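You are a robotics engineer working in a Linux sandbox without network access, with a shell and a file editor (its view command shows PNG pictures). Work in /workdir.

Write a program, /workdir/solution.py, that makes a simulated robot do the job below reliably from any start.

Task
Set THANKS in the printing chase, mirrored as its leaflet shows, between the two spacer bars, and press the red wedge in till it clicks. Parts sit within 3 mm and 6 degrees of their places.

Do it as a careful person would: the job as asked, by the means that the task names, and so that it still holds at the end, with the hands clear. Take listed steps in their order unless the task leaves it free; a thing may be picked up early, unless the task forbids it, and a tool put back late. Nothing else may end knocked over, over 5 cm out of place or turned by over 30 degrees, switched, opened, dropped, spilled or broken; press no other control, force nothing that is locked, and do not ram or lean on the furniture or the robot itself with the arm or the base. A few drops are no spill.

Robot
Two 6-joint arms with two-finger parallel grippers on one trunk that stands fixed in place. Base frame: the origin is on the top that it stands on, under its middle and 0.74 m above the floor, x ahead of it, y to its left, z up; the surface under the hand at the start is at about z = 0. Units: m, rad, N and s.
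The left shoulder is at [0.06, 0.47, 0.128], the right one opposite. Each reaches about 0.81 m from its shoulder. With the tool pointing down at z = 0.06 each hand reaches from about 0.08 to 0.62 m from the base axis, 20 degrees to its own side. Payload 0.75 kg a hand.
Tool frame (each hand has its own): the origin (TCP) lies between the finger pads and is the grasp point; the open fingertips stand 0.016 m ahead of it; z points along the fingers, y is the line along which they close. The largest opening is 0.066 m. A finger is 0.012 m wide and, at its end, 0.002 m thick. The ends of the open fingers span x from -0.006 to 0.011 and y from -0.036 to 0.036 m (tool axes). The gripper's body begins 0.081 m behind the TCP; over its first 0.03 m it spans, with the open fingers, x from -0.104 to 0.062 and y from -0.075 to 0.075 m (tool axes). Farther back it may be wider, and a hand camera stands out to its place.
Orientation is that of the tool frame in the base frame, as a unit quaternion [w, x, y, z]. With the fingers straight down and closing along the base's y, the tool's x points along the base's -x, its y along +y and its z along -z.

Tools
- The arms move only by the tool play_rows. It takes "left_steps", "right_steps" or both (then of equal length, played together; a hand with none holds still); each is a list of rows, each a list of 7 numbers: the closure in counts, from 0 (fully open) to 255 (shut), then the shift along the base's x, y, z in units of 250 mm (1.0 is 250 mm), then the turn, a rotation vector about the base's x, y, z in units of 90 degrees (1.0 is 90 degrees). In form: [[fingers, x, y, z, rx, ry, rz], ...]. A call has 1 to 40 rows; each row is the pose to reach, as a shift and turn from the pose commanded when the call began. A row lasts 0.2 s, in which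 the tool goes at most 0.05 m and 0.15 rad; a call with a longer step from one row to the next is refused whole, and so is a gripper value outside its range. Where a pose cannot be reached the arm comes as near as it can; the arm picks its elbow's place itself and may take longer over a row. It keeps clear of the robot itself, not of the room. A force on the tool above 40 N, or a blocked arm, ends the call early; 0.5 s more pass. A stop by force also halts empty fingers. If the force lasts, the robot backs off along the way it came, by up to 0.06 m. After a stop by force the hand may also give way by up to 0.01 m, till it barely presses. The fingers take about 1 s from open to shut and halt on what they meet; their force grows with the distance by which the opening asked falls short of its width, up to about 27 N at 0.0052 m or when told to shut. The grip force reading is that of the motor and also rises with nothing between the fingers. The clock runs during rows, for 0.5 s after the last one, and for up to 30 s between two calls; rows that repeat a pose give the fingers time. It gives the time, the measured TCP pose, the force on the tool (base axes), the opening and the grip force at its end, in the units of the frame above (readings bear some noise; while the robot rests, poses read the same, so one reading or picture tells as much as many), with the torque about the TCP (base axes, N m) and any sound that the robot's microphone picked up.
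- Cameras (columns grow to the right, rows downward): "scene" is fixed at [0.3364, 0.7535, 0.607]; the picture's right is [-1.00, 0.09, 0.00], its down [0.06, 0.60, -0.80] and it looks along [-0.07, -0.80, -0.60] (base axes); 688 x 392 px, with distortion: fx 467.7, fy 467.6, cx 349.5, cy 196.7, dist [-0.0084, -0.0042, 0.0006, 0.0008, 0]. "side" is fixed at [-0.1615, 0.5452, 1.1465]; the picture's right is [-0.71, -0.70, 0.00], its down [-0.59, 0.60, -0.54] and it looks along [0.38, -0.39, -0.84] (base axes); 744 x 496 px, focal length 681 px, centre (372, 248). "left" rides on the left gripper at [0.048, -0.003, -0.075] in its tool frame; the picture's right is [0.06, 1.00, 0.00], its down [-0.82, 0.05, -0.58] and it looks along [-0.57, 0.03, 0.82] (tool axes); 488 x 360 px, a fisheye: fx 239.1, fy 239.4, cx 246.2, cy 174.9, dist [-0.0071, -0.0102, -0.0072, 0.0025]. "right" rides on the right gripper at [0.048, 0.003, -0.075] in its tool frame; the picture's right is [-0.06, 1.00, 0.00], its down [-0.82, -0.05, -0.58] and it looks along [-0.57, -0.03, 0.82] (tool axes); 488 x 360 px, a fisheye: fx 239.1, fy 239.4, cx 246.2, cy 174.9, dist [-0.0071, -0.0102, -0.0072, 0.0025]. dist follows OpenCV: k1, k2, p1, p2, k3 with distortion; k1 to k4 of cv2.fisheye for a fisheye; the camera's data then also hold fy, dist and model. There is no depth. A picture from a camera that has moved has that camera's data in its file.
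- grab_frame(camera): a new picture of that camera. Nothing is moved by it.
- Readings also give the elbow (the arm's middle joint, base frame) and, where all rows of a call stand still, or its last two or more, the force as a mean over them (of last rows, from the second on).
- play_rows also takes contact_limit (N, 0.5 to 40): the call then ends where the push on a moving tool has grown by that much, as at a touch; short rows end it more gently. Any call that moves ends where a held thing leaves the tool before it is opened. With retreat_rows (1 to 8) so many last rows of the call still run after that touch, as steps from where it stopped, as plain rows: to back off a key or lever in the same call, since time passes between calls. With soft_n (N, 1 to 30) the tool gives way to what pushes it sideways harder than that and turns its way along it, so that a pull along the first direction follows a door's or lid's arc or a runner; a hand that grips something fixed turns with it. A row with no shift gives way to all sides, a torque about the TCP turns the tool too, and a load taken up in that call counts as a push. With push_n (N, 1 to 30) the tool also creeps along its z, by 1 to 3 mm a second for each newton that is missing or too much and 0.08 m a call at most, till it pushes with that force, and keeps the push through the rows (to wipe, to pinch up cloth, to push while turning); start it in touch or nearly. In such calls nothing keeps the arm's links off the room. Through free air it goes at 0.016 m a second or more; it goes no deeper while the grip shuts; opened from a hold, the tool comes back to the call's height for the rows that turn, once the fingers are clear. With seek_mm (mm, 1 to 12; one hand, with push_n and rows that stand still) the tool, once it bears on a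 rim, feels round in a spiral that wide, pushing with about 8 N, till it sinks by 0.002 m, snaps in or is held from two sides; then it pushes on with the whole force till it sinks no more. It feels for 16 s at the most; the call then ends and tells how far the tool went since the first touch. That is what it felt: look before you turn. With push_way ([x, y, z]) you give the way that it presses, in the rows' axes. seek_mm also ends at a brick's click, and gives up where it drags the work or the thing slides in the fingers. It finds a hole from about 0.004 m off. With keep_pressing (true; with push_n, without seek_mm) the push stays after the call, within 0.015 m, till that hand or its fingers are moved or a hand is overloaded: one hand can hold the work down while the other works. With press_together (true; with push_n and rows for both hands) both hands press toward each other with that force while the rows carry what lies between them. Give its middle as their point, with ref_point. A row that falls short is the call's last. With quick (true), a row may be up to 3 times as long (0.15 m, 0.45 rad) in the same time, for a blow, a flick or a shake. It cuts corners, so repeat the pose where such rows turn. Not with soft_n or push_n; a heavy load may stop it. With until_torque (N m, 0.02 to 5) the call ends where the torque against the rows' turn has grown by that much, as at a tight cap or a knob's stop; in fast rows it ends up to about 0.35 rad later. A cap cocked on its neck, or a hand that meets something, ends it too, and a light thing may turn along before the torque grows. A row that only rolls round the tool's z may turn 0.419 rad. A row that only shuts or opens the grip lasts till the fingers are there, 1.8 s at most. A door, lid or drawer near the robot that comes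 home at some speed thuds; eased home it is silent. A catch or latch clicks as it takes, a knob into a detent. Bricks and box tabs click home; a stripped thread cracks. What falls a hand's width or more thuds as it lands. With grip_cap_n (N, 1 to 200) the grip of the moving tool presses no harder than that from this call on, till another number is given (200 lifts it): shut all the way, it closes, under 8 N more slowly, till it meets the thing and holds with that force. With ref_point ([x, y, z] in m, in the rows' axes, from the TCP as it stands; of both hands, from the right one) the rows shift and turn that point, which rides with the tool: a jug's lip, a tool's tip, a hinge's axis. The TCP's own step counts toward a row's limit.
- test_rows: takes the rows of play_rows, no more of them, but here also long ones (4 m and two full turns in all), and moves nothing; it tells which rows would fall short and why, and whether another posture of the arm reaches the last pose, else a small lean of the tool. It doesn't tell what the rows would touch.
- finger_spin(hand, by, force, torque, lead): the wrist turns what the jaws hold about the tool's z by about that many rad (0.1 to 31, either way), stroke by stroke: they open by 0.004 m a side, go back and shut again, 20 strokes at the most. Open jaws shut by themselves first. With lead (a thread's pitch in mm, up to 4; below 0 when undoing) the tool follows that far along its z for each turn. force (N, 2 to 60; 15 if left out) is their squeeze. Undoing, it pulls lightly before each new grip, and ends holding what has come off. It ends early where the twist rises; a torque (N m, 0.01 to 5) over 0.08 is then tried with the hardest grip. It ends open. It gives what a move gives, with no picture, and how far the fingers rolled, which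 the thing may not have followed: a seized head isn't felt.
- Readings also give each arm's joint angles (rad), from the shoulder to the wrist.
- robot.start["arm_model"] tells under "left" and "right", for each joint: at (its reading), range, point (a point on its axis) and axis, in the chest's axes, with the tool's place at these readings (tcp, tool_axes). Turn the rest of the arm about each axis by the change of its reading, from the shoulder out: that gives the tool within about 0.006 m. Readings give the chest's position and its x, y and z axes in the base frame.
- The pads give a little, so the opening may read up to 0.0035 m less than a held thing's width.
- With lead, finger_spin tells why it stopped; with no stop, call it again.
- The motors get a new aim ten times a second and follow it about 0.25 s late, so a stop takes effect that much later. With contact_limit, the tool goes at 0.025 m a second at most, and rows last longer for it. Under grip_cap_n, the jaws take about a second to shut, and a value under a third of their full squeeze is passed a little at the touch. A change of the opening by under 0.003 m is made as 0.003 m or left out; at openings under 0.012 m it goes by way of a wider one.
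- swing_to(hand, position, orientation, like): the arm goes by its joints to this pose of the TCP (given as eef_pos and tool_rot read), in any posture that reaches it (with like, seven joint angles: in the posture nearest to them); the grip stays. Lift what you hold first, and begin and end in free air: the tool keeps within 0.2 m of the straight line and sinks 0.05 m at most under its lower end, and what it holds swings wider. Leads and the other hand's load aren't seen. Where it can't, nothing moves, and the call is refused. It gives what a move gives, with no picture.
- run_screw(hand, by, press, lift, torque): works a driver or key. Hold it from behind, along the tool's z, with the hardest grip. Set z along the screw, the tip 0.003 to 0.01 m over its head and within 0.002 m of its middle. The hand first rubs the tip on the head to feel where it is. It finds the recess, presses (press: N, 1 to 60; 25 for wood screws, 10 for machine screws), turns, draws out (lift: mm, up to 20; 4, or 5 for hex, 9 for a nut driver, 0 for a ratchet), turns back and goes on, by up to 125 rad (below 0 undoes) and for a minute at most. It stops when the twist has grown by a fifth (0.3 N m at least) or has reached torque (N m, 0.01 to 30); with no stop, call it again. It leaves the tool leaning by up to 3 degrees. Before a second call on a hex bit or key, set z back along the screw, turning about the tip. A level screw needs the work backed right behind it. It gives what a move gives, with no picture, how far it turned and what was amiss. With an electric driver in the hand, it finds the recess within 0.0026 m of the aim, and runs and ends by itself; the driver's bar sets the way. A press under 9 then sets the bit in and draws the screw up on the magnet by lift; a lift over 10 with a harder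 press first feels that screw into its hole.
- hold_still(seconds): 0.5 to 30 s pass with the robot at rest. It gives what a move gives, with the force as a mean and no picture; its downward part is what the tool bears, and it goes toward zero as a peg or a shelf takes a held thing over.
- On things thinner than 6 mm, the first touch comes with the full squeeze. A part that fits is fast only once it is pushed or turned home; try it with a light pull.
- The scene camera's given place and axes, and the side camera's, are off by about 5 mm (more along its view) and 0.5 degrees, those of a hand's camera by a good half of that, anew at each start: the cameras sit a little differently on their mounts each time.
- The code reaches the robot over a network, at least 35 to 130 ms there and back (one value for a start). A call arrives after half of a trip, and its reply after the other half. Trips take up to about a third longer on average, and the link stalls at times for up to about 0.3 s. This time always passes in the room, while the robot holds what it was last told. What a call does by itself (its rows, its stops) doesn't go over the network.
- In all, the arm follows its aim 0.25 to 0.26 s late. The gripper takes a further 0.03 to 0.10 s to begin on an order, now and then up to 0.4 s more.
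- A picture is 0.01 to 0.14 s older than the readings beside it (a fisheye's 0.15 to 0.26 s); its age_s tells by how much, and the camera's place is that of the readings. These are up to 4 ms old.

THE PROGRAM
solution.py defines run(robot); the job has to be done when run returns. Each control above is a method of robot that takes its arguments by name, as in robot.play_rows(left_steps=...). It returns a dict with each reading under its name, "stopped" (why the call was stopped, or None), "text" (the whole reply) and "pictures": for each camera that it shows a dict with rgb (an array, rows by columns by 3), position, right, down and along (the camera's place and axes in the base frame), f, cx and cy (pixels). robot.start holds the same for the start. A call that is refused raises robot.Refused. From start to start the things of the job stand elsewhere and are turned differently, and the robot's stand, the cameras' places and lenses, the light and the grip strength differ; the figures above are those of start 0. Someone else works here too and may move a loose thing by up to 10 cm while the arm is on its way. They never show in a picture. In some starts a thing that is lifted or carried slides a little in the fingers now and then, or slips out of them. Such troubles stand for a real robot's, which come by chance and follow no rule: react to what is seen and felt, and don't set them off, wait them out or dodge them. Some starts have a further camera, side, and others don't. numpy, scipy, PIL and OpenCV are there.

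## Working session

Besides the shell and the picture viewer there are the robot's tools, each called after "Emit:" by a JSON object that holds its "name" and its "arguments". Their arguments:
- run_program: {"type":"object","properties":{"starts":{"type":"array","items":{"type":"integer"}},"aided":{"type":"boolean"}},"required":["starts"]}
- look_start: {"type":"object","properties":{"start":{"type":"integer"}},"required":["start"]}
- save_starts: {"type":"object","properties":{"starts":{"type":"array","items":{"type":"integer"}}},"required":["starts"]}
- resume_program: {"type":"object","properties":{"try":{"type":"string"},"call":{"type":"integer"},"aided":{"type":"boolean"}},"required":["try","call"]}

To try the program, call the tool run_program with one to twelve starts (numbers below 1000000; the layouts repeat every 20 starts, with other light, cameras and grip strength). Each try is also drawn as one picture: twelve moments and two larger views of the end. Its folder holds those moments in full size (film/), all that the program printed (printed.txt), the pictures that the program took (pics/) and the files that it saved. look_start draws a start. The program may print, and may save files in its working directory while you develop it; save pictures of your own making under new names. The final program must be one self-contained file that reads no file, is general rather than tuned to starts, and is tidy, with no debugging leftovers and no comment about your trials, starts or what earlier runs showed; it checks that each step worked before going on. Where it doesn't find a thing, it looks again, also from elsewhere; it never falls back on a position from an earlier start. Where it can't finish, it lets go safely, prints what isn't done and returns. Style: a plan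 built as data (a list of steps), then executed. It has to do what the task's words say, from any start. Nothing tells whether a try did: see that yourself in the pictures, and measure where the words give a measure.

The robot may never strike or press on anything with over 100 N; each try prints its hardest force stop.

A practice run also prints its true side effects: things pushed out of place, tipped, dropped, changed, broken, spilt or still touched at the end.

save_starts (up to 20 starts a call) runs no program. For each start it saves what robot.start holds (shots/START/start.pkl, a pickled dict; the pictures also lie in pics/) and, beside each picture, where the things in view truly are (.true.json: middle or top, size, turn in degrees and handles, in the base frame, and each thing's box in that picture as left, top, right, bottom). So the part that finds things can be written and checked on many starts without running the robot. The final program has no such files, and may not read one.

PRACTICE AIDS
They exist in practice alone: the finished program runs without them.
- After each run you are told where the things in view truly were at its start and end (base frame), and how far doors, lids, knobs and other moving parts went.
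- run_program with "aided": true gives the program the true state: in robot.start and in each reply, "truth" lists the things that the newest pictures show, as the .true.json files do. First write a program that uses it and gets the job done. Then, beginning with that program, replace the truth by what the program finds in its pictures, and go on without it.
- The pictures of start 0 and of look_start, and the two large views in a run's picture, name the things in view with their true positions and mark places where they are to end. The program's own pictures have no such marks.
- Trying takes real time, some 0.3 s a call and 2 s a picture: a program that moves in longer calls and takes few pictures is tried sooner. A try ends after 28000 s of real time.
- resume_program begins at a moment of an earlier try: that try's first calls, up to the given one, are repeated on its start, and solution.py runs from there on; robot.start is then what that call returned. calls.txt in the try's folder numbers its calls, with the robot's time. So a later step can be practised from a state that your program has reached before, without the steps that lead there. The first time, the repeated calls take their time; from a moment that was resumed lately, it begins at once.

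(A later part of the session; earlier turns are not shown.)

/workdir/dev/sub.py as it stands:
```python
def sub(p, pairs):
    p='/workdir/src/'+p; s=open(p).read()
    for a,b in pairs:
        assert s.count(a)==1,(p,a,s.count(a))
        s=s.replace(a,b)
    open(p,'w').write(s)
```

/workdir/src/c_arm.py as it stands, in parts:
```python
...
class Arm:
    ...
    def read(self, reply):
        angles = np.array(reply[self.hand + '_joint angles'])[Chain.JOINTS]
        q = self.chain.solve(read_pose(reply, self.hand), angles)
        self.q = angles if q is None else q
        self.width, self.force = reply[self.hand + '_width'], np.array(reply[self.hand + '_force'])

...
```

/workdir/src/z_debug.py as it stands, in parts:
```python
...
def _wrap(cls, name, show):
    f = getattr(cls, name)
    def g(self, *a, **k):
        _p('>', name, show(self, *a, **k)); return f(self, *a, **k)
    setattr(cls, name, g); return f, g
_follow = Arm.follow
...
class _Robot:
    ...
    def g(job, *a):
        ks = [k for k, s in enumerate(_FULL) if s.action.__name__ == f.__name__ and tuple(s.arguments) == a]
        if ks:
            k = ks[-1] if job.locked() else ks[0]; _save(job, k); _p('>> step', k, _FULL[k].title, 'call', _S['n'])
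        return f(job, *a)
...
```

Emit:
{"name": "run_program", "arguments": {"starts": [14,17,18,19,0,4,9,6], "aided": true}}

```text
start 14: the program crashed; ended at 0 s after 0 calls; force stops 0; side effects: none; picture: runs/031_start14/film.png
truly, at the start (base frame, m): letter s block middle [0.34, 0.221, 0.016], turned -92.0 degrees; letter k block middle [0.269, 0.221, 0.016], turned -87.0 degrees; letter n block middle [0.398, 0.164, 0.016], turned 22.0 degrees; letter a block middle [0.411, 0.221, 0.016], turned -88.0 degrees; letter h block middle [0.401, 0.091, 0.016], turned 179.0 degrees; letter t block middle [0.213, -0.037, 0.012], turned -133.0 degrees; spacer bar middle [0.346, -0.254, 0.012], turned 4.0 degrees; spacer bar middle [0.349, -0.3, 0.012], turned 4.0 degrees; locking wedge middle [0.352, -0.348, 0.021], turned 4.0 degrees; letter r block middle [0.34, 0.099, 0.016], turned -94.0 degrees; printing chase middle [0.34, -0.09, 0.01], turned -90.0 degrees; letter e block middle [0.269, 0.16, 0.016], turned -94.0 degrees; type tray middle [0.34, 0.16, 0.006], turned -90.0 degrees; spacer tray middle [0.349, -0.302, 0.006], turned -86.0 degrees; type leaflet middle [0.601, -0.079, 0.133], turned -95.0 degrees; folded cream t-shirt middle [0.305, -0.555, 0.031], turned -89.0 degrees
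truly, at the end (base frame, m): letter s block middle [0.34, 0.221, 0.016], turned -92.0 degrees; letter k block middle [0.269, 0.221, 0.016], turned -87.0 degrees; letter n block middle [0.398, 0.164, 0.016], turned 22.0 degrees; letter a block middle [0.411, 0.221, 0.016], turned -88.0 degrees; letter h block middle [0.401, 0.091, 0.016], turned 179.0 degrees; letter t block middle [0.213, -0.037, 0.012], turned -133.0 degrees; spacer bar middle [0.346, -0.254, 0.012], turned 4.0 degrees; spacer bar middle [0.349, -0.3, 0.012], turned 4.0 degrees; locking wedge middle [0.352, -0.348, 0.021], turned 4.0 degrees; letter r block middle [0.34, 0.099, 0.016], turned -94.0 degrees; printing chase middle [0.34, -0.09, 0.01], turned -90.0 degrees; letter e block middle [0.269, 0.16, 0.016], turned -94.0 degrees; type tray middle [0.34, 0.16, 0.006], turned -90.0 degrees; spacer tray middle [0.349, -0.302, 0.006], turned -86.0 degrees; type leaflet middle [0.601, -0.079, 0.133], turned -95.0 degrees; folded cream t-shirt middle [0.305, -0.555, 0.031], turned -89.0 degrees
Traceback (most recent call last):
  File "solution.py", line 1637, in <module>
    PLAN[:] = [s._replace(action=getattr(Job, s.action.__name__)) for s in PLAN]; _FULL = list(PLAN)
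                                 ~~~~~~~^^^^^^^^^^^^^^^^^^^^^^^^
AttributeError: type object 'Job' has no attribute 'g'

start 17: the program crashed; ended at 0 s after 0 calls; force stops 0; side effects: none; picture: runs/031_start17/film.png
truly, at the start (base frame, m): letter s block middle [0.331, 0.259, 0.016], turned -118.0 degrees; letter k block middle [0.269, 0.321, 0.016], turned -87.0 degrees; letter n block middle [0.411, 0.26, 0.016], turned -92.0 degrees; letter a block middle [0.354, 0.316, 0.016], turned -52.0 degrees; letter h block middle [0.423, 0.202, 0.016], turned -28.0 degrees; letter t block middle [0.269, 0.199, 0.016], turned -88.0 degrees; spacer bar middle [0.33, -0.15, 0.012], turned 0.0 degrees; spacer bar middle [0.33, -0.196, 0.012], turned 0.0 degrees; locking wedge middle [0.33, -0.244, 0.021], turned 0.0 degrees; letter r block middle [0.34, 0.199, 0.016], turned -94.0 degrees; type tray middle [0.34, 0.26, 0.006], turned -90.0 degrees; letter e block middle [0.269, 0.26, 0.016], turned -94.0 degrees; spacer tray middle [0.33, -0.198, 0.006], turned -90.0 degrees; printing chase middle [0.34, 0.01, 0.01], turned -90.0 degrees; type leaflet middle [0.589, 0.082, 0.133], turned -95.0 degrees; folded cream t-shirt middle [0.305, -0.455, 0.031], turned -89.0 degrees
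truly, at the end (base frame, m): letter s block middle [0.331, 0.259, 0.016], turned -118.0 degrees; letter k block middle [0.269, 0.321, 0.016], turned -87.0 degrees; letter n block middle [0.411, 0.26, 0.016], turned -92.0 degrees; letter a block middle [0.354, 0.316, 0.016], turned -52.0 degrees; letter h block middle [0.423, 0.202, 0.016], turned -28.0 degrees; letter t block middle [0.269, 0.199, 0.016], turned -88.0 degrees; spacer bar middle [0.33, -0.15, 0.012], turned 0.0 degrees; spacer bar middle [0.33, -0.196, 0.012], turned 0.0 degrees; locking wedge middle [0.33, -0.244, 0.021], turned 0.0 degrees; letter r block middle [0.34, 0.199, 0.016], turned -94.0 degrees; type tray middle [0.34, 0.26, 0.006], turned -90.0 degrees; letter e block middle [0.269, 0.26, 0.016], turned -94.0 degrees; spacer tray middle [0.33, -0.198, 0.006], turned -90.0 degrees; printing chase middle [0.34, 0.01, 0.01], turned -90.0 degrees; type leaflet middle [0.589, 0.082, 0.133], turned -95.0 degrees; folded cream t-shirt middle [0.305, -0.455, 0.031], turned -89.0 degrees
Traceback (most recent call last):
  File "solution.py", line 1637, in <module>
    PLAN[:] = [s._replace(action=getattr(Job, s.action.__name__)) for s in PLAN]; _FULL = list(PLAN)
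                                 ~~~~~~~^^^^^^^^^^^^^^^^^^^^^^^^
AttributeError: type object 'Job' has no attribute 'g'

start 18: the program crashed; ended at 0 s after 0 calls; force stops 0; side effects: none; picture: runs/031_start18/film.png
truly, at the start (base frame, m): letter s block middle [0.34, 0.221, 0.016], turned -92.0 degrees; letter k block middle [0.282, 0.22, 0.016], turned -154.0 degrees; letter n block middle [0.397, 0.146, 0.016], turned -80.0 degrees; letter a block middle [0.411, 0.221, 0.016], turned -88.0 degrees; letter h block middle [0.34, 0.16, 0.016], turned -87.0 degrees; letter t block middle [0.269, 0.099, 0.016], turned -88.0 degrees; spacer bar middle [0.341, -0.293, 0.012], turned 0.0 degrees; spacer bar middle [0.341, -0.339, 0.012], turned 0.0 degrees; locking wedge middle [0.341, -0.387, 0.021], turned 0.0 degrees; letter r block middle [0.34, 0.099, 0.016], turned -94.0 degrees; type tray middle [0.34, 0.16, 0.006], turned -90.0 degrees; letter e block middle [0.269, 0.16, 0.016], turned -94.0 degrees; printing chase middle [0.34, -0.09, 0.01], turned -90.0 degrees; spacer tray middle [0.341, -0.341, 0.006], turned -90.0 degrees; type leaflet middle [0.614, -0.095, 0.133], turned -94.0 degrees; truffle tray middle [0.607, -0.206, 0.566], turned -90.0 degrees
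truly, at the end (base frame, m): letter s block middle [0.34, 0.221, 0.016], turned -92.0 degrees; letter k block middle [0.282, 0.22, 0.016], turned -154.0 degrees; letter n block middle [0.397, 0.146, 0.016], turned -80.0 degrees; letter a block middle [0.411, 0.221, 0.016], turned -88.0 degrees; letter h block middle [0.34, 0.16, 0.016], turned -87.0 degrees; letter t block middle [0.269, 0.099, 0.016], turned -88.0 degrees; spacer bar middle [0.341, -0.293, 0.012], turned 0.0 degrees; spacer bar middle [0.341, -0.339, 0.012], turned 0.0 degrees; locking wedge middle [0.341, -0.387, 0.021], turned 0.0 degrees; letter r block middle [0.34, 0.099, 0.016], turned -94.0 degrees; type tray middle [0.34, 0.16, 0.006], turned -90.0 degrees; letter e block middle [0.269, 0.16, 0.016], turned -94.0 degrees; printing chase middle [0.34, -0.09, 0.01], turned -90.0 degrees; spacer tray middle [0.341, -0.341, 0.006], turned -90.0 degrees; type leaflet middle [0.614, -0.095, 0.133], turned -94.0 degrees; truffle tray middle [0.607, -0.206, 0.566], turned -90.0 degrees
Traceback (most recent call last):
  File "solution.py", line 1637, in <module>
    PLAN[:] = [s._replace(action=getattr(Job, s.action.__name__)) for s in PLAN]; _FULL = list(PLAN)
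                                 ~~~~~~~^^^^^^^^^^^^^^^^^^^^^^^^
AttributeError: type object 'Job' has no attribute 'g'

start 19: the program crashed; ended at 0 s after 0 calls; force stops 0; side effects: none; picture: runs/031_start19/film.png
truly, at the start (base frame, m): letter s block middle [0.34, 0.221, 0.016], turned -92.0 degrees; letter k block middle [0.269, 0.221, 0.016], turned -87.0 degrees; letter n block middle [0.411, 0.16, 0.016], turned -92.0 degrees; letter a block middle [0.411, 0.221, 0.016], turned -88.0 degrees; letter h block middle [0.34, 0.16, 0.016], turned -87.0 degrees; letter t block middle [0.269, 0.099, 0.016], turned -88.0 degrees; spacer bar middle [0.345, -0.283, 0.012], turned -2.0 degrees; spacer bar middle [0.343, -0.329, 0.012], turned -2.0 degrees; locking wedge middle [0.341, -0.377, 0.021], turned -2.0 degrees; letter r block middle [0.34, 0.099, 0.016], turned -94.0 degrees; letter e block middle [0.269, 0.16, 0.016], turned -94.0 degrees; printing chase middle [0.34, -0.09, 0.01], turned -90.0 degrees; type tray middle [0.34, 0.16, 0.006], turned -90.0 degrees; spacer tray middle [0.343, -0.331, 0.006], turned -92.0 degrees; type leaflet middle [0.613, -0.12, 0.133], turned -89.0 degrees
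truly, at the end (base frame, m): letter s block middle [0.34, 0.221, 0.016], turned -92.0 degrees; letter k block middle [0.269, 0.221, 0.016], turned -87.0 degrees; letter n block middle [0.411, 0.16, 0.016], turned -92.0 degrees; letter a block middle [0.411, 0.221, 0.016], turned -88.0 degrees; letter h block middle [0.34, 0.16, 0.016], turned -87.0 degrees; letter t block middle [0.269, 0.099, 0.016], turned -88.0 degrees; spacer bar middle [0.345, -0.283, 0.012], turned -2.0 degrees; spacer bar middle [0.343, -0.329, 0.012], turned -2.0 degrees; locking wedge middle [0.341, -0.377, 0.021], turned -2.0 degrees; letter r block middle [0.34, 0.099, 0.016], turned -94.0 degrees; letter e block middle [0.269, 0.16, 0.016], turned -94.0 degrees; printing chase middle [0.34, -0.09, 0.01], turned -90.0 degrees; type tray middle [0.34, 0.16, 0.006], turned -90.0 degrees; spacer tray middle [0.343, -0.331, 0.006], turned -92.0 degrees; type leaflet middle [0.613, -0.12, 0.133], turned -89.0 degrees
Traceback (most recent call last):
  File "solution.py", line 1637, in <module>
    PLAN[:] = [s._replace(action=getattr(Job, s.action.__name__)) for s in PLAN]; _FULL = list(PLAN)
                                 ~~~~~~~^^^^^^^^^^^^^^^^^^^^^^^^
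AttributeError: type object 'Job' has no attribute 'g'

start 0: the program crashed; ended at 0 s after 0 calls; force stops 0; side effects: none; picture: runs/031_start0/film.png
truly, at the start (base frame, m): letter s block middle [0.347, 0.294, 0.016], turned 79.0 degrees; letter k block middle [0.279, 0.327, 0.016], turned 161.0 degrees; letter n block middle [0.411, 0.26, 0.016], turned -92.0 degrees; letter a block middle [0.411, 0.321, 0.016], turned -88.0 degrees; letter h block middle [0.412, 0.203, 0.016], turned -15.0 degrees; letter t block middle [0.269, 0.199, 0.016], turned -88.0 degrees; spacer bar middle [0.429, -0.173, 0.012], turned 7.0 degrees; spacer bar middle [0.435, -0.219, 0.012], turned 7.0 degrees; locking wedge middle [0.44, -0.267, 0.021], turned 7.0 degrees; letter r block middle [0.34, 0.199, 0.016], turned -94.0 degrees; letter e block middle [0.269, 0.26, 0.016], turned -94.0 degrees; printing chase middle [0.34, 0.01, 0.01], turned -90.0 degrees; type tray middle [0.34, 0.26, 0.006], turned -90.0 degrees; spacer tray middle [0.435, -0.221, 0.006], turned -83.0 degrees; type leaflet middle [0.594, 0.119, 0.133], turned -87.0 degrees; folded cream t-shirt middle [0.305, -0.455, 0.031], turned -89.0 degrees
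truly, at the end (base frame, m): letter s block middle [0.347, 0.294, 0.016], turned 79.0 degrees; letter k block middle [0.279, 0.327, 0.016], turned 161.0 degrees; letter n block middle [0.411, 0.26, 0.016], turned -92.0 degrees; letter a block middle [0.411, 0.321, 0.016], turned -88.0 degrees; letter h block middle [0.412, 0.203, 0.016], turned -15.0 degrees; letter t block middle [0.269, 0.199, 0.016], turned -88.0 degrees; spacer bar middle [0.429, -0.173, 0.012], turned 7.0 degrees; spacer bar middle [0.435, -0.219, 0.012], turned 7.0 degrees; locking wedge middle [0.44, -0.267, 0.021], turned 7.0 degrees; letter r block middle [0.34, 0.199, 0.016], turned -94.0 degrees; letter e block middle [0.269, 0.26, 0.016], turned -94.0 degrees; printing chase middle [0.34, 0.01, 0.01], turned -90.0 degrees; type tray middle [0.34, 0.26, 0.006], turned -90.0 degrees; spacer tray middle [0.435, -0.221, 0.006], turned -83.0 degrees; type leaflet middle [0.594, 0.119, 0.133], turned -87.0 degrees; folded cream t-shirt middle [0.305, -0.455, 0.031], turned -89.0 degrees
Traceback (most recent call last):
  File "solution.py", line 1637, in <module>
    PLAN[:] = [s._replace(action=getattr(Job, s.action.__name__)) for s in PLAN]; _FULL = list(PLAN)
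                                 ~~~~~~~^^^^^^^^^^^^^^^^^^^^^^^^
AttributeError: type object 'Job' has no attribute 'g'

start 4: the program crashed; ended at 0 s after 0 calls; force stops 0; side effects: none; picture: runs/031_start4/film.png
truly, at the start (base frame, m): letter s block middle [0.34, 0.271, 0.016], turned -92.0 degrees; letter k block middle [0.269, 0.271, 0.016], turned -87.0 degrees; letter n block middle [0.428, 0.203, 0.016], turned -71.0 degrees; letter a block middle [0.429, 0.27, 0.016], turned 148.0 degrees; letter h block middle [0.355, 0.227, 0.016], turned -96.0 degrees; letter t block middle [0.269, 0.149, 0.016], turned -88.0 degrees; spacer bar middle [0.345, -0.235, 0.012], turned 3.0 degrees; spacer bar middle [0.347, -0.281, 0.012], turned 3.0 degrees; locking wedge middle [0.349, -0.329, 0.021], turned 3.0 degrees; letter r block middle [0.34, 0.149, 0.016], turned -94.0 degrees; letter e block middle [0.269, 0.21, 0.016], turned -94.0 degrees; type tray middle [0.34, 0.21, 0.006], turned -90.0 degrees; printing chase middle [0.34, -0.04, 0.01], turned -90.0 degrees; spacer tray middle [0.347, -0.283, 0.006], turned -87.0 degrees; type leaflet middle [0.588, 0.042, 0.133], turned -85.0 degrees; truffle tray middle [0.607, -0.156, 0.566], turned -90.0 degrees
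truly, at the end (base frame, m): letter s block middle [0.34, 0.271, 0.016], turned -92.0 degrees; letter k block middle [0.269, 0.271, 0.016], turned -87.0 degrees; letter n block middle [0.428, 0.203, 0.016], turned -71.0 degrees; letter a block middle [0.429, 0.27, 0.016], turned 148.0 degrees; letter h block middle [0.355, 0.227, 0.016], turned -96.0 degrees; letter t block middle [0.269, 0.149, 0.016], turned -88.0 degrees; spacer bar middle [0.345, -0.235, 0.012], turned 3.0 degrees; spacer bar middle [0.347, -0.281, 0.012], turned 3.0 degrees; locking wedge middle [0.349, -0.329, 0.021], turned 3.0 degrees; letter r block middle [0.34, 0.149, 0.016], turned -94.0 degrees; letter e block middle [0.269, 0.21, 0.016], turned -94.0 degrees; type tray middle [0.34, 0.21, 0.006], turned -90.0 degrees; printing chase middle [0.34, -0.04, 0.01], turned -90.0 degrees; spacer tray middle [0.347, -0.283, 0.006], turned -87.0 degrees; type leaflet middle [0.588, 0.042, 0.133], turned -85.0 degrees; truffle tray middle [0.607, -0.156, 0.566], turned -90.0 degrees
Traceback (most recent call last):
  File "solution.py", line 1637, in <module>
    PLAN[:] = [s._replace(action=getattr(Job, s.action.__name__)) for s in PLAN]; _FULL = list(PLAN)
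                                 ~~~~~~~^^^^^^^^^^^^^^^^^^^^^^^^
AttributeError: type object 'Job' has no attribute 'g'

start 9: the program crashed; ended at 0 s after 0 calls; force stops 0; side effects: none; picture: runs/031_start9/film.png
truly, at the start (base frame, m): letter s block middle [0.34, 0.271, 0.016], turned -92.0 degrees; letter k block middle [0.269, 0.271, 0.016], turned -87.0 degrees; letter n block middle [0.411, 0.21, 0.016], turned -92.0 degrees; letter a block middle [0.411, 0.271, 0.016], turned -88.0 degrees; letter h block middle [0.34, 0.21, 0.016], turned -87.0 degrees; letter t block middle [0.173, 0.21, 0.012], turned 157.0 degrees; spacer bar middle [0.324, -0.229, 0.012], turned -3.0 degrees; spacer bar middle [0.322, -0.275, 0.012], turned -3.0 degrees; locking wedge middle [0.32, -0.323, 0.021], turned -3.0 degrees; letter r block middle [0.34, 0.149, 0.016], turned -94.0 degrees; letter e block middle [0.269, 0.21, 0.016], turned -94.0 degrees; type tray middle [0.34, 0.21, 0.006], turned -90.0 degrees; printing chase middle [0.34, -0.04, 0.01], turned -90.0 degrees; spacer tray middle [0.322, -0.277, 0.006], turned -93.0 degrees; type leaflet middle [0.6, 0.019, 0.133], turned -87.0 degrees; truffle tray middle [0.607, -0.156, 0.566], turned -90.0 degrees
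truly, at the end (base frame, m): letter s block middle [0.34, 0.271, 0.016], turned -92.0 degrees; letter k block middle [0.269, 0.271, 0.016], turned -87.0 degrees; letter n block middle [0.411, 0.21, 0.016], turned -92.0 degrees; letter a block middle [0.411, 0.271, 0.016], turned -88.0 degrees; letter h block middle [0.34, 0.21, 0.016], turned -87.0 degrees; letter t block middle [0.173, 0.21, 0.012], turned 157.0 degrees; spacer bar middle [0.324, -0.229, 0.012], turned -3.0 degrees; spacer bar middle [0.322, -0.275, 0.012], turned -3.0 degrees; locking wedge middle [0.32, -0.323, 0.021], turned -3.0 degrees; letter r block middle [0.34, 0.149, 0.016], turned -94.0 degrees; letter e block middle [0.269, 0.21, 0.016], turned -94.0 degrees; type tray middle [0.34, 0.21, 0.006], turned -90.0 degrees; printing chase middle [0.34, -0.04, 0.01], turned -90.0 degrees; spacer tray middle [0.322, -0.277, 0.006], turned -93.0 degrees; type leaflet middle [0.6, 0.019, 0.133], turned -87.0 degrees; truffle tray middle [0.607, -0.156, 0.566], turned -90.0 degrees
Traceback (most recent call last):
  File "solution.py", line 1637, in <module>
    PLAN[:] = [s._replace(action=getattr(Job, s.action.__name__)) for s in PLAN]; _FULL = list(PLAN)
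                                 ~~~~~~~^^^^^^^^^^^^^^^^^^^^^^^^
AttributeError: type object 'Job' has no attribute 'g'

start 6: the program crashed; ended at 0 s after 0 calls; force stops 0; side effects: none; picture: runs/031_start6/film.png
truly, at the start (base frame, m): letter s block middle [0.328, 0.206, 0.016], turned -90.0 degrees; letter k block middle [0.257, 0.203, 0.016], turned -85.0 degrees; letter n block middle [0.402, 0.133, 0.016], turned -139.0 degrees; letter a block middle [0.399, 0.208, 0.016], turned -86.0 degrees; letter h block middle [0.331, 0.145, 0.016], turned -85.0 degrees; letter t block middle [0.201, -0.03, 0.012], turned 89.0 degrees; spacer bar middle [0.336, -0.288, 0.012], turned -10.0 degrees; spacer bar middle [0.33, -0.319, 0.012], turned -10.0 degrees; locking wedge middle [0.321, -0.367, 0.021], turned -10.0 degrees; letter r block middle [0.333, 0.084, 0.016], turned -92.0 degrees; type tray middle [0.331, 0.145, 0.006], turned -88.0 degrees; letter e block middle [0.26, 0.142, 0.016], turned -92.0 degrees; printing chase middle [0.34, -0.09, 0.01], turned -90.0 degrees; spacer tray middle [0.33, -0.321, 0.006], turned -100.0 degrees; type leaflet middle [0.594, -0.153, 0.133], turned -87.0 degrees; folded cream t-shirt middle [0.305, -0.555, 0.031], turned -89.0 degrees
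truly, at the end (base frame, m): letter s block middle [0.328, 0.206, 0.016], turned -90.0 degrees; letter k block middle [0.257, 0.203, 0.016], turned -85.0 degrees; letter n block middle [0.402, 0.133, 0.016], turned -139.0 degrees; letter a block middle [0.399, 0.208, 0.016], turned -86.0 degrees; letter h block middle [0.331, 0.145, 0.016], turned -85.0 degrees; letter t block middle [0.201, -0.03, 0.012], turned 89.0 degrees; spacer bar middle [0.336, -0.288, 0.012], turned -10.0 degrees; spacer bar middle [0.33, -0.319, 0.012], turned -10.0 degrees; locking wedge middle [0.321, -0.367, 0.021], turned -10.0 degrees; letter r block middle [0.333, 0.084, 0.016], turned -92.0 degrees; type tray middle [0.331, 0.145, 0.006], turned -88.0 degrees; letter e block middle [0.26, 0.142, 0.016], turned -92.0 degrees; printing chase middle [0.34, -0.09, 0.01], turned -90.0 degrees; spacer tray middle [0.33, -0.321, 0.006], turned -100.0 degrees; type leaflet middle [0.594, -0.153, 0.133], turned -87.0 degrees; folded cream t-shirt middle [0.305, -0.555, 0.031], turned -89.0 degrees
Traceback (most recent call last):
  File "solution.py", line 1637, in <module>
    PLAN[:] = [s._replace(action=getattr(Job, s.action.__name__)) for s in PLAN]; _FULL = list(PLAN)
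                                 ~~~~~~~^^^^^^^^^^^^^^^^^^^^^^^^
AttributeError: type object 'Job' has no attribute 'g'
```

```bash
cd /workdir; python - <<'EOF'
exec(open('/workdir/dev/sub.py').read())
sub('z_debug.py',[("    setattr(cls, name, g); return f, g","    g.__name__ = name; setattr(cls, name, g); return f, g")])
EOF
cat > dev/build.sh <<'EOF'
#!/bin/bash
cd /workdir
if [ "$1" = final ]; then cat src/a_geom.py src/b_view.py src/c_arm.py src/d_job.py > solution.py; else cat src/a_geom.py src/b_view.py src/c_arm.py src/d_job.py src/z_debug.py > solution.py; fi
(cd /tmp && python -c "import runpy; runpy.run_path('/workdir/solution.py')") && wc -l solution.py
EOF
dev/build.sh; printf '\n_DROP = .16\n' >> solution.py
```

```text
1637 solution.py
```

Emit:
{"name": "run_program", "arguments": {"starts": [14,17,18,19,0,4], "aided": true}}

```text
start 14: the program ran to its end; ended at 776 s after 365 calls; force stops 0; side effects: none; picture: runs/032_start14/film.png
truly, at the start (base frame, m): letter s block middle [0.34, 0.221, 0.016], turned -92.0 degrees; letter k block middle [0.269, 0.221, 0.016], turned -87.0 degrees; letter n block middle [0.398, 0.164, 0.016], turned 22.0 degrees; letter a block middle [0.411, 0.221, 0.016], turned -88.0 degrees; letter h block middle [0.401, 0.091, 0.016], turned 179.0 degrees; letter t block middle [0.213, -0.037, 0.012], turned -133.0 degrees; spacer bar middle [0.346, -0.254, 0.012], turned 4.0 degrees; spacer bar middle [0.349, -0.3, 0.012], turned 4.0 degrees; locking wedge middle [0.352, -0.348, 0.021], turned 4.0 degrees; letter r block middle [0.34, 0.099, 0.016], turned -94.0 degrees; printing chase middle [0.34, -0.09, 0.01], turned -90.0 degrees; letter e block middle [0.269, 0.16, 0.016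], turned -94.0 degrees; type tray middle [0.34, 0.16, 0.006], turned -90.0 degrees; spacer tray middle [0.349, -0.302, 0.006], turned -86.0 degrees; type leaflet middle [0.601, -0.079, 0.133], turned -95.0 degrees; folded cream t-shirt middle [0.305, -0.555, 0.031], turned -89.0 degrees
truly, at the end (base frame, m): letter s block middle [0.348, -0.016, 0.024], turned -90.0 degrees; letter k block middle [0.348, -0.044, 0.024], turned -90.0 degrees; letter n block middle [0.348, -0.076, 0.024], turned 90.0 degrees; letter a block middle [0.206, 0.007, 0.014], turned -119.0 degrees; letter h block middle [0.401, 0.091, 0.016], turned 179.0 degrees; letter t block middle [0.209, -0.04, 0.012], turned -128.0 degrees; spacer bar middle [0.378, -0.089, 0.022], turned 90.0 degrees; spacer bar middle [0.349, -0.3, 0.012], turned 4.0 degrees; locking wedge middle [0.352, -0.348, 0.021], turned 4.0 degrees; letter e block middle [0.269, 0.16, 0.016], turned -94.0 degrees; letter r block middle [0.34, 0.099, 0.016], turned -94.0 degrees; printing chase middle [0.34, -0.09, 0.01], turned -90.0 degrees; type tray middle [0.34, 0.16, 0.006], turned -90.0 degrees; spacer tray middle [0.349, -0.302, 0.006], turned -86.0 degrees; folded cream t-shirt middle [0.305, -0.555, 0.031], turned -89.0 degrees; folded cream t-shirt middle [0.315, -0.551, 0.01], turned -91.0 degrees
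set K: K slipped out of the right hand
set K: K slipped out of the left hand
set A: A slipped out of the left hand
set A: A is not where it was
set A: A is not where it was
n search
    colours, hidden = self.sample(self.project(camera, np.dstack([xy, np.full(xy.shape[:2], height)])))
                      ~~~~~~~~~~~^^^^^^^^^^^^^^^^^^^^^^^^^^^^^^^^^^^^^^^^^^^^^^^^^^^^^^^^^^^^^^^^^^^^^^
  File "solution.py", line 328, in sample
    return (cv2.remap(self.image, pixels, None, cv2.INTER_LINEAR, borderMode=cv2.BORDER_REPLICATE),
            ~~~~~~~~~^^^^^^^^^^^^^^^^^^^^^^^^^^^^^^^^^^^^^^^^^^^^^^^^^^^^^^^^^^^^^^^^^^^^^^^^^^^^^
cv2.error: OpenCV(4.12.0) /io/opencv/modules/imgproc/src/imgwarp.cpp:1703: error: (-215:Assertion failed) !_map1.empty() in function 'remap'

start 17: the program ran to its end; ended at 829 s after 456 calls; force stops 0; side effects: none; picture: runs/032_start17/film.png
truly, at the start (base frame, m): letter s block middle [0.331, 0.259, 0.016], turned -118.0 degrees; letter k block middle [0.269, 0.321, 0.016], turned -87.0 degrees; letter n block middle [0.411, 0.26, 0.016], turned -92.0 degrees; letter a block middle [0.354, 0.316, 0.016], turned -52.0 degrees; letter h block middle [0.423, 0.202, 0.016], turned -28.0 degrees; letter t block middle [0.269, 0.199, 0.016], turned -88.0 degrees; spacer bar middle [0.33, -0.15, 0.012], turned 0.0 degrees; spacer bar middle [0.33, -0.196, 0.012], turned 0.0 degrees; locking wedge middle [0.33, -0.244, 0.021], turned 0.0 degrees; letter r block middle [0.34, 0.199, 0.016], turned -94.0 degrees; type tray middle [0.34, 0.26, 0.006], turned -90.0 degrees; letter e block middle [0.269, 0.26, 0.016], turned -94.0 degrees; spacer tray middle [0.33, -0.198, 0.006], turned -90.0 degrees; printing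 chase middle [0.34, 0.01, 0.01], turned -90.0 degrees; type leaflet middle [0.589, 0.082, 0.133], turned -95.0 degrees; folded cream t-shirt middle [0.305, -0.455, 0.031], turned -89.0 degrees
truly, at the end (base frame, m): letter s block middle [0.35, 0.084, 0.024], turned -90.0 degrees; letter k block middle [0.35, 0.056, 0.024], turned -90.0 degrees; letter n block middle [0.351, 0.025, 0.024], turned -90.0 degrees; letter a block middle [0.351, -0.004, 0.024], turned -90.0 degrees; letter h block middle [0.351, -0.033, 0.024], turned -90.0 degrees; letter t block middle [0.351, -0.062, 0.024], turned -90.0 degrees; spacer bar middle [0.378, 0.011, 0.02], turned -90.0 degrees; spacer bar middle [0.324, 0.01, 0.02], turned 90.0 degrees; locking wedge middle [0.306, 0.01, 0.029], turned 90.0 degrees; letter e block middle [0.269, 0.26, 0.016], turned -94.0 degrees; folded cream t-shirt middle [0.305, -0.455, 0.031], turned -89.0 degrees; folded cream t-shirt middle [0.315, -0.451, 0.01], turned -91.0 degrees; type tray middle [0.34, 0.26, 0.006], turned -90.0 degrees; letter r block middle [0.34, 0.199, 0.016], turned -94.0 degrees; spacer tray middle [0.33, -0.198, 0.006], turned -90.0 degrees; printing chase middle [0.34, 0.01, 0.01], turned -90.0 degrees
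set the far bar: bar slipped out of the right hand
set the far bar: bar is out of reach
set the far bar: bar is out of reach
set the far bar: bar is out of reach
set the far bar: bar is out of reach
set S: S slipped out of the left hand
Done.

start 18: the program ran to its end; ended at 664 s after 264 calls; force stops 0; side effects: none; picture: runs/032_start18/film.png
truly, at the start (base frame, m): letter s block middle [0.34, 0.221, 0.016], turned -92.0 degrees; letter k block middle [0.282, 0.22, 0.016], turned -154.0 degrees; letter n block middle [0.397, 0.146, 0.016], turned -80.0 degrees; letter a block middle [0.411, 0.221, 0.016], turned -88.0 degrees; letter h block middle [0.34, 0.16, 0.016], turned -87.0 degrees; letter t block middle [0.269, 0.099, 0.016], turned -88.0 degrees; spacer bar middle [0.341, -0.293, 0.012], turned 0.0 degrees; spacer bar middle [0.341, -0.339, 0.012], turned 0.0 degrees; locking wedge middle [0.341, -0.387, 0.021], turned 0.0 degrees; letter r block middle [0.34, 0.099, 0.016], turned -94.0 degrees; type tray middle [0.34, 0.16, 0.006], turned -90.0 degrees; letter e block middle [0.269, 0.16, 0.016], turned -94.0 degrees; printing chase middle [0.34, -0.09, 0.01], turned -90.0 degrees; spacer tray middle [0.341, -0.341, 0.006], turned -90.0 degrees; type leaflet middle [0.614, -0.095, 0.133], turned -94.0 degrees; truffle tray middle [0.607, -0.206, 0.566], turned -90.0 degrees
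truly, at the end (base frame, m): letter s block middle [0.349, -0.017, 0.024], turned -90.0 degrees; letter k block middle [0.198, 0.003, 0.016], turned -158.0 degrees; letter n block middle [0.397, 0.146, 0.016], turned -80.0 degrees; letter a block middle [0.411, 0.221, 0.016], turned -88.0 degrees; letter h block middle [0.34, 0.16, 0.016], turned -87.0 degrees; letter t block middle [0.269, 0.098, 0.016], turned -87.0 degrees; spacer bar middle [0.377, -0.09, 0.02], turned 90.0 degrees; spacer bar middle [0.341, -0.339, 0.012], turned 0.0 degrees; locking wedge middle [0.341, -0.387, 0.021], turned 0.0 degrees; spacer tray middle [0.341, -0.341, 0.006], turned -90.0 degrees; letter e block middle [0.271, 0.169, 0.016], turned -102.0 degrees; type tray middle [0.34, 0.16, 0.006], turned -90.0 degrees; folded cream t-shirt middle [0.305, -0.555, 0.031], turned -89.0 degrees; folded cream t-shirt middle [0.315, -0.551, 0.01], turned -91.0 degrees; letter r block middle [0.34, 0.099, 0.016], turned -94.0 degrees; printing chase middle [0.34, -0.09, 0.01], turned -90.0 degrees
set the far bar: bar slipped out of the right hand
set the far bar: bar slipped out of the right hand
set K: K slipped out of the left hand
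set K: K is not where it was
set K: K slipped out of the left hand
set K: K is out of reach
set K: K is out of reach
set K: K is out of reach
set K: K is out of reach
set K: K slipped out of the right hand
Not done: set K; set N; set A; set H; set T; set the near bar; check the loose forme; press the wedge in; check the locked forme

start 19: the program ran to its end; ended at 1187 s after 581 calls; force stops 0; side effects: none; picture: runs/032_start19/film.png
truly, at the start (base frame, m): letter s block middle [0.34, 0.221, 0.016], turned -92.0 degrees; letter k block middle [0.269, 0.221, 0.016], turned -87.0 degrees; letter n block middle [0.411, 0.16, 0.016], turned -92.0 degrees; letter a block middle [0.411, 0.221, 0.016], turned -88.0 degrees; letter h block middle [0.34, 0.16, 0.016], turned -87.0 degrees; letter t block middle [0.269, 0.099, 0.016], turned -88.0 degrees; spacer bar middle [0.345, -0.283, 0.012], turned -2.0 degrees; spacer bar middle [0.343, -0.329, 0.012], turned -2.0 degrees; locking wedge middle [0.341, -0.377, 0.021], turned -2.0 degrees; letter r block middle [0.34, 0.099, 0.016], turned -94.0 degrees; letter e block middle [0.269, 0.16, 0.016], turned -94.0 degrees; printing chase middle [0.34, -0.09, 0.01], turned -90.0 degrees; type tray middle [0.34, 0.16, 0.006], turned -90.0 degrees; spacer tray middle [0.343, -0.331, 0.006], turned -92.0 degrees; type leaflet middle [0.613, -0.12, 0.133], turned -89.0 degrees
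truly, at the end (base frame, m): letter s block middle [0.351, -0.016, 0.024], turned -90.0 degrees; letter k block middle [0.351, -0.044, 0.024], turned -90.0 degrees; letter n block middle [0.351, -0.075, 0.024], turned -90.0 degrees; letter a block middle [0.351, -0.104, 0.024], turned -90.0 degrees; letter h block middle [0.351, -0.134, 0.024], turned -90.0 degrees; letter t block middle [0.351, -0.162, 0.024], turned -90.0 degrees; spacer bar middle [0.378, -0.09, 0.02], turned 90.0 degrees; spacer bar middle [0.324, -0.09, 0.02], turned 90.0 degrees; locking wedge middle [0.306, -0.09, 0.029], turned 90.0 degrees; spacer tray middle [0.343, -0.331, 0.006], turned -92.0 degrees; letter e block middle [0.269, 0.16, 0.016], turned -94.0 degrees; type tray middle [0.34, 0.16, 0.006], turned -90.0 degrees; folded cream t-shirt middle [0.305, -0.555, 0.031], turned -89.0 degrees; folded cream t-shirt middle [0.315, -0.551, 0.01], turned -91.0 degrees; letter r block middle [0.34, 0.099, 0.016], turned -94.0 degrees; printing chase middle [0.34, -0.09, 0.01], turned -90.0 degrees
set K: K is not where it was
set K: K slipped out of the left hand
set N: N slipped out of the right hand
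set T: T slipped out of the left hand
set T: T is not where it was
set T: T was missed
set T: T is not where it was
Done.

start 0: the program ran to its end; ended at 920 s after 520 calls; force stops 0; side effects: none; picture: runs/032_start0/film.png
truly, at the start (base frame, m): letter s block middle [0.347, 0.294, 0.016], turned 79.0 degrees; letter k block middle [0.279, 0.327, 0.016], turned 161.0 degrees; letter n block middle [0.411, 0.26, 0.016], turned -92.0 degrees; letter a block middle [0.411, 0.321, 0.016], turned -88.0 degrees; letter h block middle [0.412, 0.203, 0.016], turned -15.0 degrees; letter t block middle [0.269, 0.199, 0.016], turned -88.0 degrees; spacer bar middle [0.429, -0.173, 0.012], turned 7.0 degrees; spacer bar middle [0.435, -0.219, 0.012], turned 7.0 degrees; locking wedge middle [0.44, -0.267, 0.021], turned 7.0 degrees; letter r block middle [0.34, 0.199, 0.016], turned -94.0 degrees; letter e block middle [0.269, 0.26, 0.016], turned -94.0 degrees; printing chase middle [0.34, 0.01, 0.01], turned -90.0 degrees; type tray middle [0.34, 0.26, 0.006], turned -90.0 degrees; spacer tray middle [0.435, -0.221, 0.006], turned -83.0 degrees; type leaflet middle [0.594, 0.119, 0.133], turned -87.0 degrees; folded cream t-shirt middle [0.305, -0.455, 0.031], turned -89.0 degrees
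truly, at the end (base frame, m): letter s block middle [0.351, 0.084, 0.024], turned 90.0 degrees; letter k block middle [0.351, 0.056, 0.024], turned -90.0 degrees; letter n block middle [0.351, 0.025, 0.024], turned -90.0 degrees; letter a block middle [0.351, -0.004, 0.024], turned -90.0 degrees; letter h block middle [0.351, -0.034, 0.024], turned -90.0 degrees; letter t block middle [0.351, -0.063, 0.024], turned -90.0 degrees; spacer bar middle [0.378, 0.01, 0.02], turned 90.0 degrees; spacer bar middle [0.324, 0.01, 0.02], turned 90.0 degrees; locking wedge middle [0.306, 0.01, 0.029], turned -90.0 degrees; letter e block middle [0.267, 0.263, 0.016], turned -90.0 degrees; folded cream t-shirt middle [0.305, -0.455, 0.031], turned -89.0 degrees; type tray middle [0.34, 0.26, 0.006], turned -90.0 degrees; folded cream t-shirt middle [0.315, -0.451, 0.01], turned -91.0 degrees; letter r block middle [0.342, 0.197, 0.016], turned -92.0 degrees; spacer tray middle [0.435, -0.221, 0.006], turned -83.0 degrees; printing chase middle [0.34, 0.01, 0.01], turned -90.0 degrees
set S: S slipped out of the left hand
set K: K slipped out of the left hand
set the near bar: bar slipped out of the right hand
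set the near bar: bar did not go in
press the wedge in: wedge is not where it was
Done.

start 4: the program ran to its end; ended at 890 s after 482 calls; force stops 0; side effects: none; picture: runs/032_start4/film.png
truly, at the start (base frame, m): letter s block middle [0.34, 0.271, 0.016], turned -92.0 degrees; letter k block middle [0.269, 0.271, 0.016], turned -87.0 degrees; letter n block middle [0.428, 0.203, 0.016], turned -71.0 degrees; letter a block middle [0.429, 0.27, 0.016], turned 148.0 degrees; letter h block middle [0.355, 0.227, 0.016], turned -96.0 degrees; letter t block middle [0.269, 0.149, 0.016], turned -88.0 degrees; spacer bar middle [0.345, -0.235, 0.012], turned 3.0 degrees; spacer bar middle [0.347, -0.281, 0.012], turned 3.0 degrees; locking wedge middle [0.349, -0.329, 0.021], turned 3.0 degrees; letter r block middle [0.34, 0.149, 0.016], turned -94.0 degrees; letter e block middle [0.269, 0.21, 0.016], turned -94.0 degrees; type tray middle [0.34, 0.21, 0.006], turned -90.0 degrees; printing chase middle [0.34, -0.04, 0.01], turned -90.0 degrees; spacer tray middle [0.347, -0.283, 0.006], turned -87.0 degrees; type leaflet middle [0.588, 0.042, 0.133], turned -85.0 degrees; truffle tray middle [0.607, -0.156, 0.566], turned -90.0 degrees
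truly, at the end (base frame, m): letter s block middle [0.351, 0.034, 0.024], turned -90.0 degrees; letter k block middle [0.351, 0.006, 0.024], turned -90.0 degrees; letter n block middle [0.351, -0.025, 0.024], turned -90.0 degrees; letter a block middle [0.351, -0.054, 0.024], turned -90.0 degrees; letter h block middle [0.351, -0.084, 0.024], turned 90.0 degrees; letter t block middle [0.351, -0.112, 0.024], turned -90.0 degrees; spacer bar middle [0.378, -0.039, 0.02], turned 90.0 degrees; spacer bar middle [0.324, -0.041, 0.02], turned 90.0 degrees; locking wedge middle [0.306, -0.04, 0.029], turned 90.0 degrees; letter e block middle [0.269, 0.21, 0.016], turned -94.0 degrees; spacer tray middle [0.347, -0.283, 0.006], turned -87.0 degrees; folded cream t-shirt middle [0.305, -0.505, 0.031], turned -89.0 degrees; type tray middle [0.34, 0.21, 0.006], turned -90.0 degrees; folded cream t-shirt middle [0.315, -0.501, 0.01], turned -91.0 degrees; letter r block middle [0.34, 0.149, 0.016], turned -94.0 degrees; printing chase middle [0.34, -0.04, 0.01], turned -90.0 degrees
set S: S slipped out of the left hand
set S: S is not where it was
set A: A slipped out of the right hand
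set H: H slipped out of the right hand
set T: T slipped out of the right hand
set the near bar: bar slipped out of the right hand
set the near bar: bar is not where it was
Done.
```

```bash
cd /workdir; cat > dev/brief.sh <<'EOF'
#!/bin/bash
# brief.sh RUN [from-regex] [n]
grep -E 'SETBACK|^>> step|^> (pick|set_down|release|inspect)' /workdir/runs/$1/dbg.txt | cut -c1-140 | awk -v r="${2:-.}" '$0~r{f=1} f' | head -${3:-40}
EOF
chmod +x dev/brief.sh; dev/brief.sh 032_start18 'set K' 50; echo; dev/brief.sh 032_start14 'set A' 30; echo; dev/brief.sh 032_start17 'far bar' 20
```

```text
>> step 6 set K call 150
> pick ('K', '(269.1 217.2 5.4 y-153.8 t0.0)', 'left', '(-3.6 0.0 29.5 y0.0 t0.0)', 0.052, 5.4)
> set_down 
!! SETBACK-INJECT drop K
!! SETBACK K slipped out of the left hand
>> step 6 set K call 165
> pick ('K', '(229.9 149.5 33.8 y-69.7 t76.9)', 'left', '(23.7 0.0 23.7 y0.0 t60.0)', 0.052, 26.2)
!! SETBACK K is not where it was
>> step 6 set K call 173
> pick ('K', '(229.2 126.4 29.2 y-177.6 t89.6)', 'left', '(0.0 23.7 28.4 y90.0 t60.0)', 0.044, 11.3)
> set_down 
!! SETBACK-INJECT drop K
!! SETBACK K slipped out of the left hand
>> step 6 set K call 195
!! SETBACK K is out of reach
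>> step 6 set K call 198
!! SETBACK K is out of reach
>> step 6 set K call 207
!! SETBACK K is out of reach
>> step 6 set K call 216
!! SETBACK K is out of reach
>> step 6 set K call 219
> pick ('K', '(157.6 36.3 1.2 y108.4 t0.1)', 'right', '(-5.4 0.0 29.1 y180.0 t15.0)', 0.052, 6.0)
> set_down 
!! SETBACK-INJECT drop K
!! SETBACK K slipped out of the right hand

>> step 8 set A call 265
> pick ('A', '(405.4 214.0 5.6 y-88.9 t0.0)', 'left', '(3.6 0.0 29.5 y180.0 t0.0)', 0.052, 5.3)
> set_down 
!! SETBACK-INJECT drop A
!! SETBACK A slipped out of the left hand
>> step 8 set A call 287
> pick ('A', '(266.2 87.1 20.9 y-148.9 t89.2)', 'left', '(-19.5 0.0 25.9 y180.0 t60.0)', 0.052, 8.1)
!! SETBACK A is not where it was
>> step 8 set A call 296
> pick ('A', '(264.3 106.5 19.3 y-75.1 t89.9)', 'right', '(21.5 0.0 22.5 y0.0 t60.0)', 0.052, 12.1)
> set_down 
> release (-119.9 100.6 6.4 y-90.0 t22.8)
> pick ('A', '(219.4 14.8 3.0 y-90.2 t0.0)', 'right', '(-3.6 0.0 29.5 y0.0 t0.0)', 0.052, 5.1)
!! SETBACK A is not where it was
>> step 8 set A call 329
> pick ('A', '(220.4 6.8 23.5 y89.6 t0.3)', 'right', '(-13.4 0.0 -5.6 y0.0 t30.0)', 0.052, 35.2)
> set_down 
> release (-134.1 94.0 20.5 y-90.2 t74.7)
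> pick ('A', '(205.6 3.9 17.0 y-90.4 t90.0)', 'left', '(-19.1 0.0 24.5 y0.0 t45.0)', 0.052, 10.3)

>> step 4 set the far bar call 54
> pick ('bar', '(332.2 -148.2 2.8 y-0.5 t0.1)', 'right', '(-32.4 0.0 25.5 y180.0 t0.0)', 0.026, 0.3)
!! SETBACK-INJECT drop bar
!! SETBACK bar slipped out of the right hand
>> step 4 set the far bar call 71
!! SETBACK bar is out of reach
>> step 4 set the far bar call 75
!! SETBACK bar is out of reach
>> step 4 set the far bar call 78
!! SETBACK bar is out of reach
>> step 4 set the far bar call 81
!! SETBACK bar is out of reach
>> step 4 set the far bar call 84
> pick ('bar', '(333.6 -142.1 -5.7 y3.7 t1.3)', 'right', '(41.4 0.0 25.5 y0.0 t0.0)', 0.026, 8.6)
> release (38.2 -1.2 15.2 y-89.8 t0.2)
>> step 5 set S call 125
> pick ('S', '(331.1 254.4 4.0 y-118.1 t0.0)', 'left', '(3.6 0.0 29.5 y180.0 t0.0)', 0.052, 0.4)
!! SETBACK-INJECT drop S
!! SETBACK S slipped out of the left hand
>> step 5 set S call 144
```

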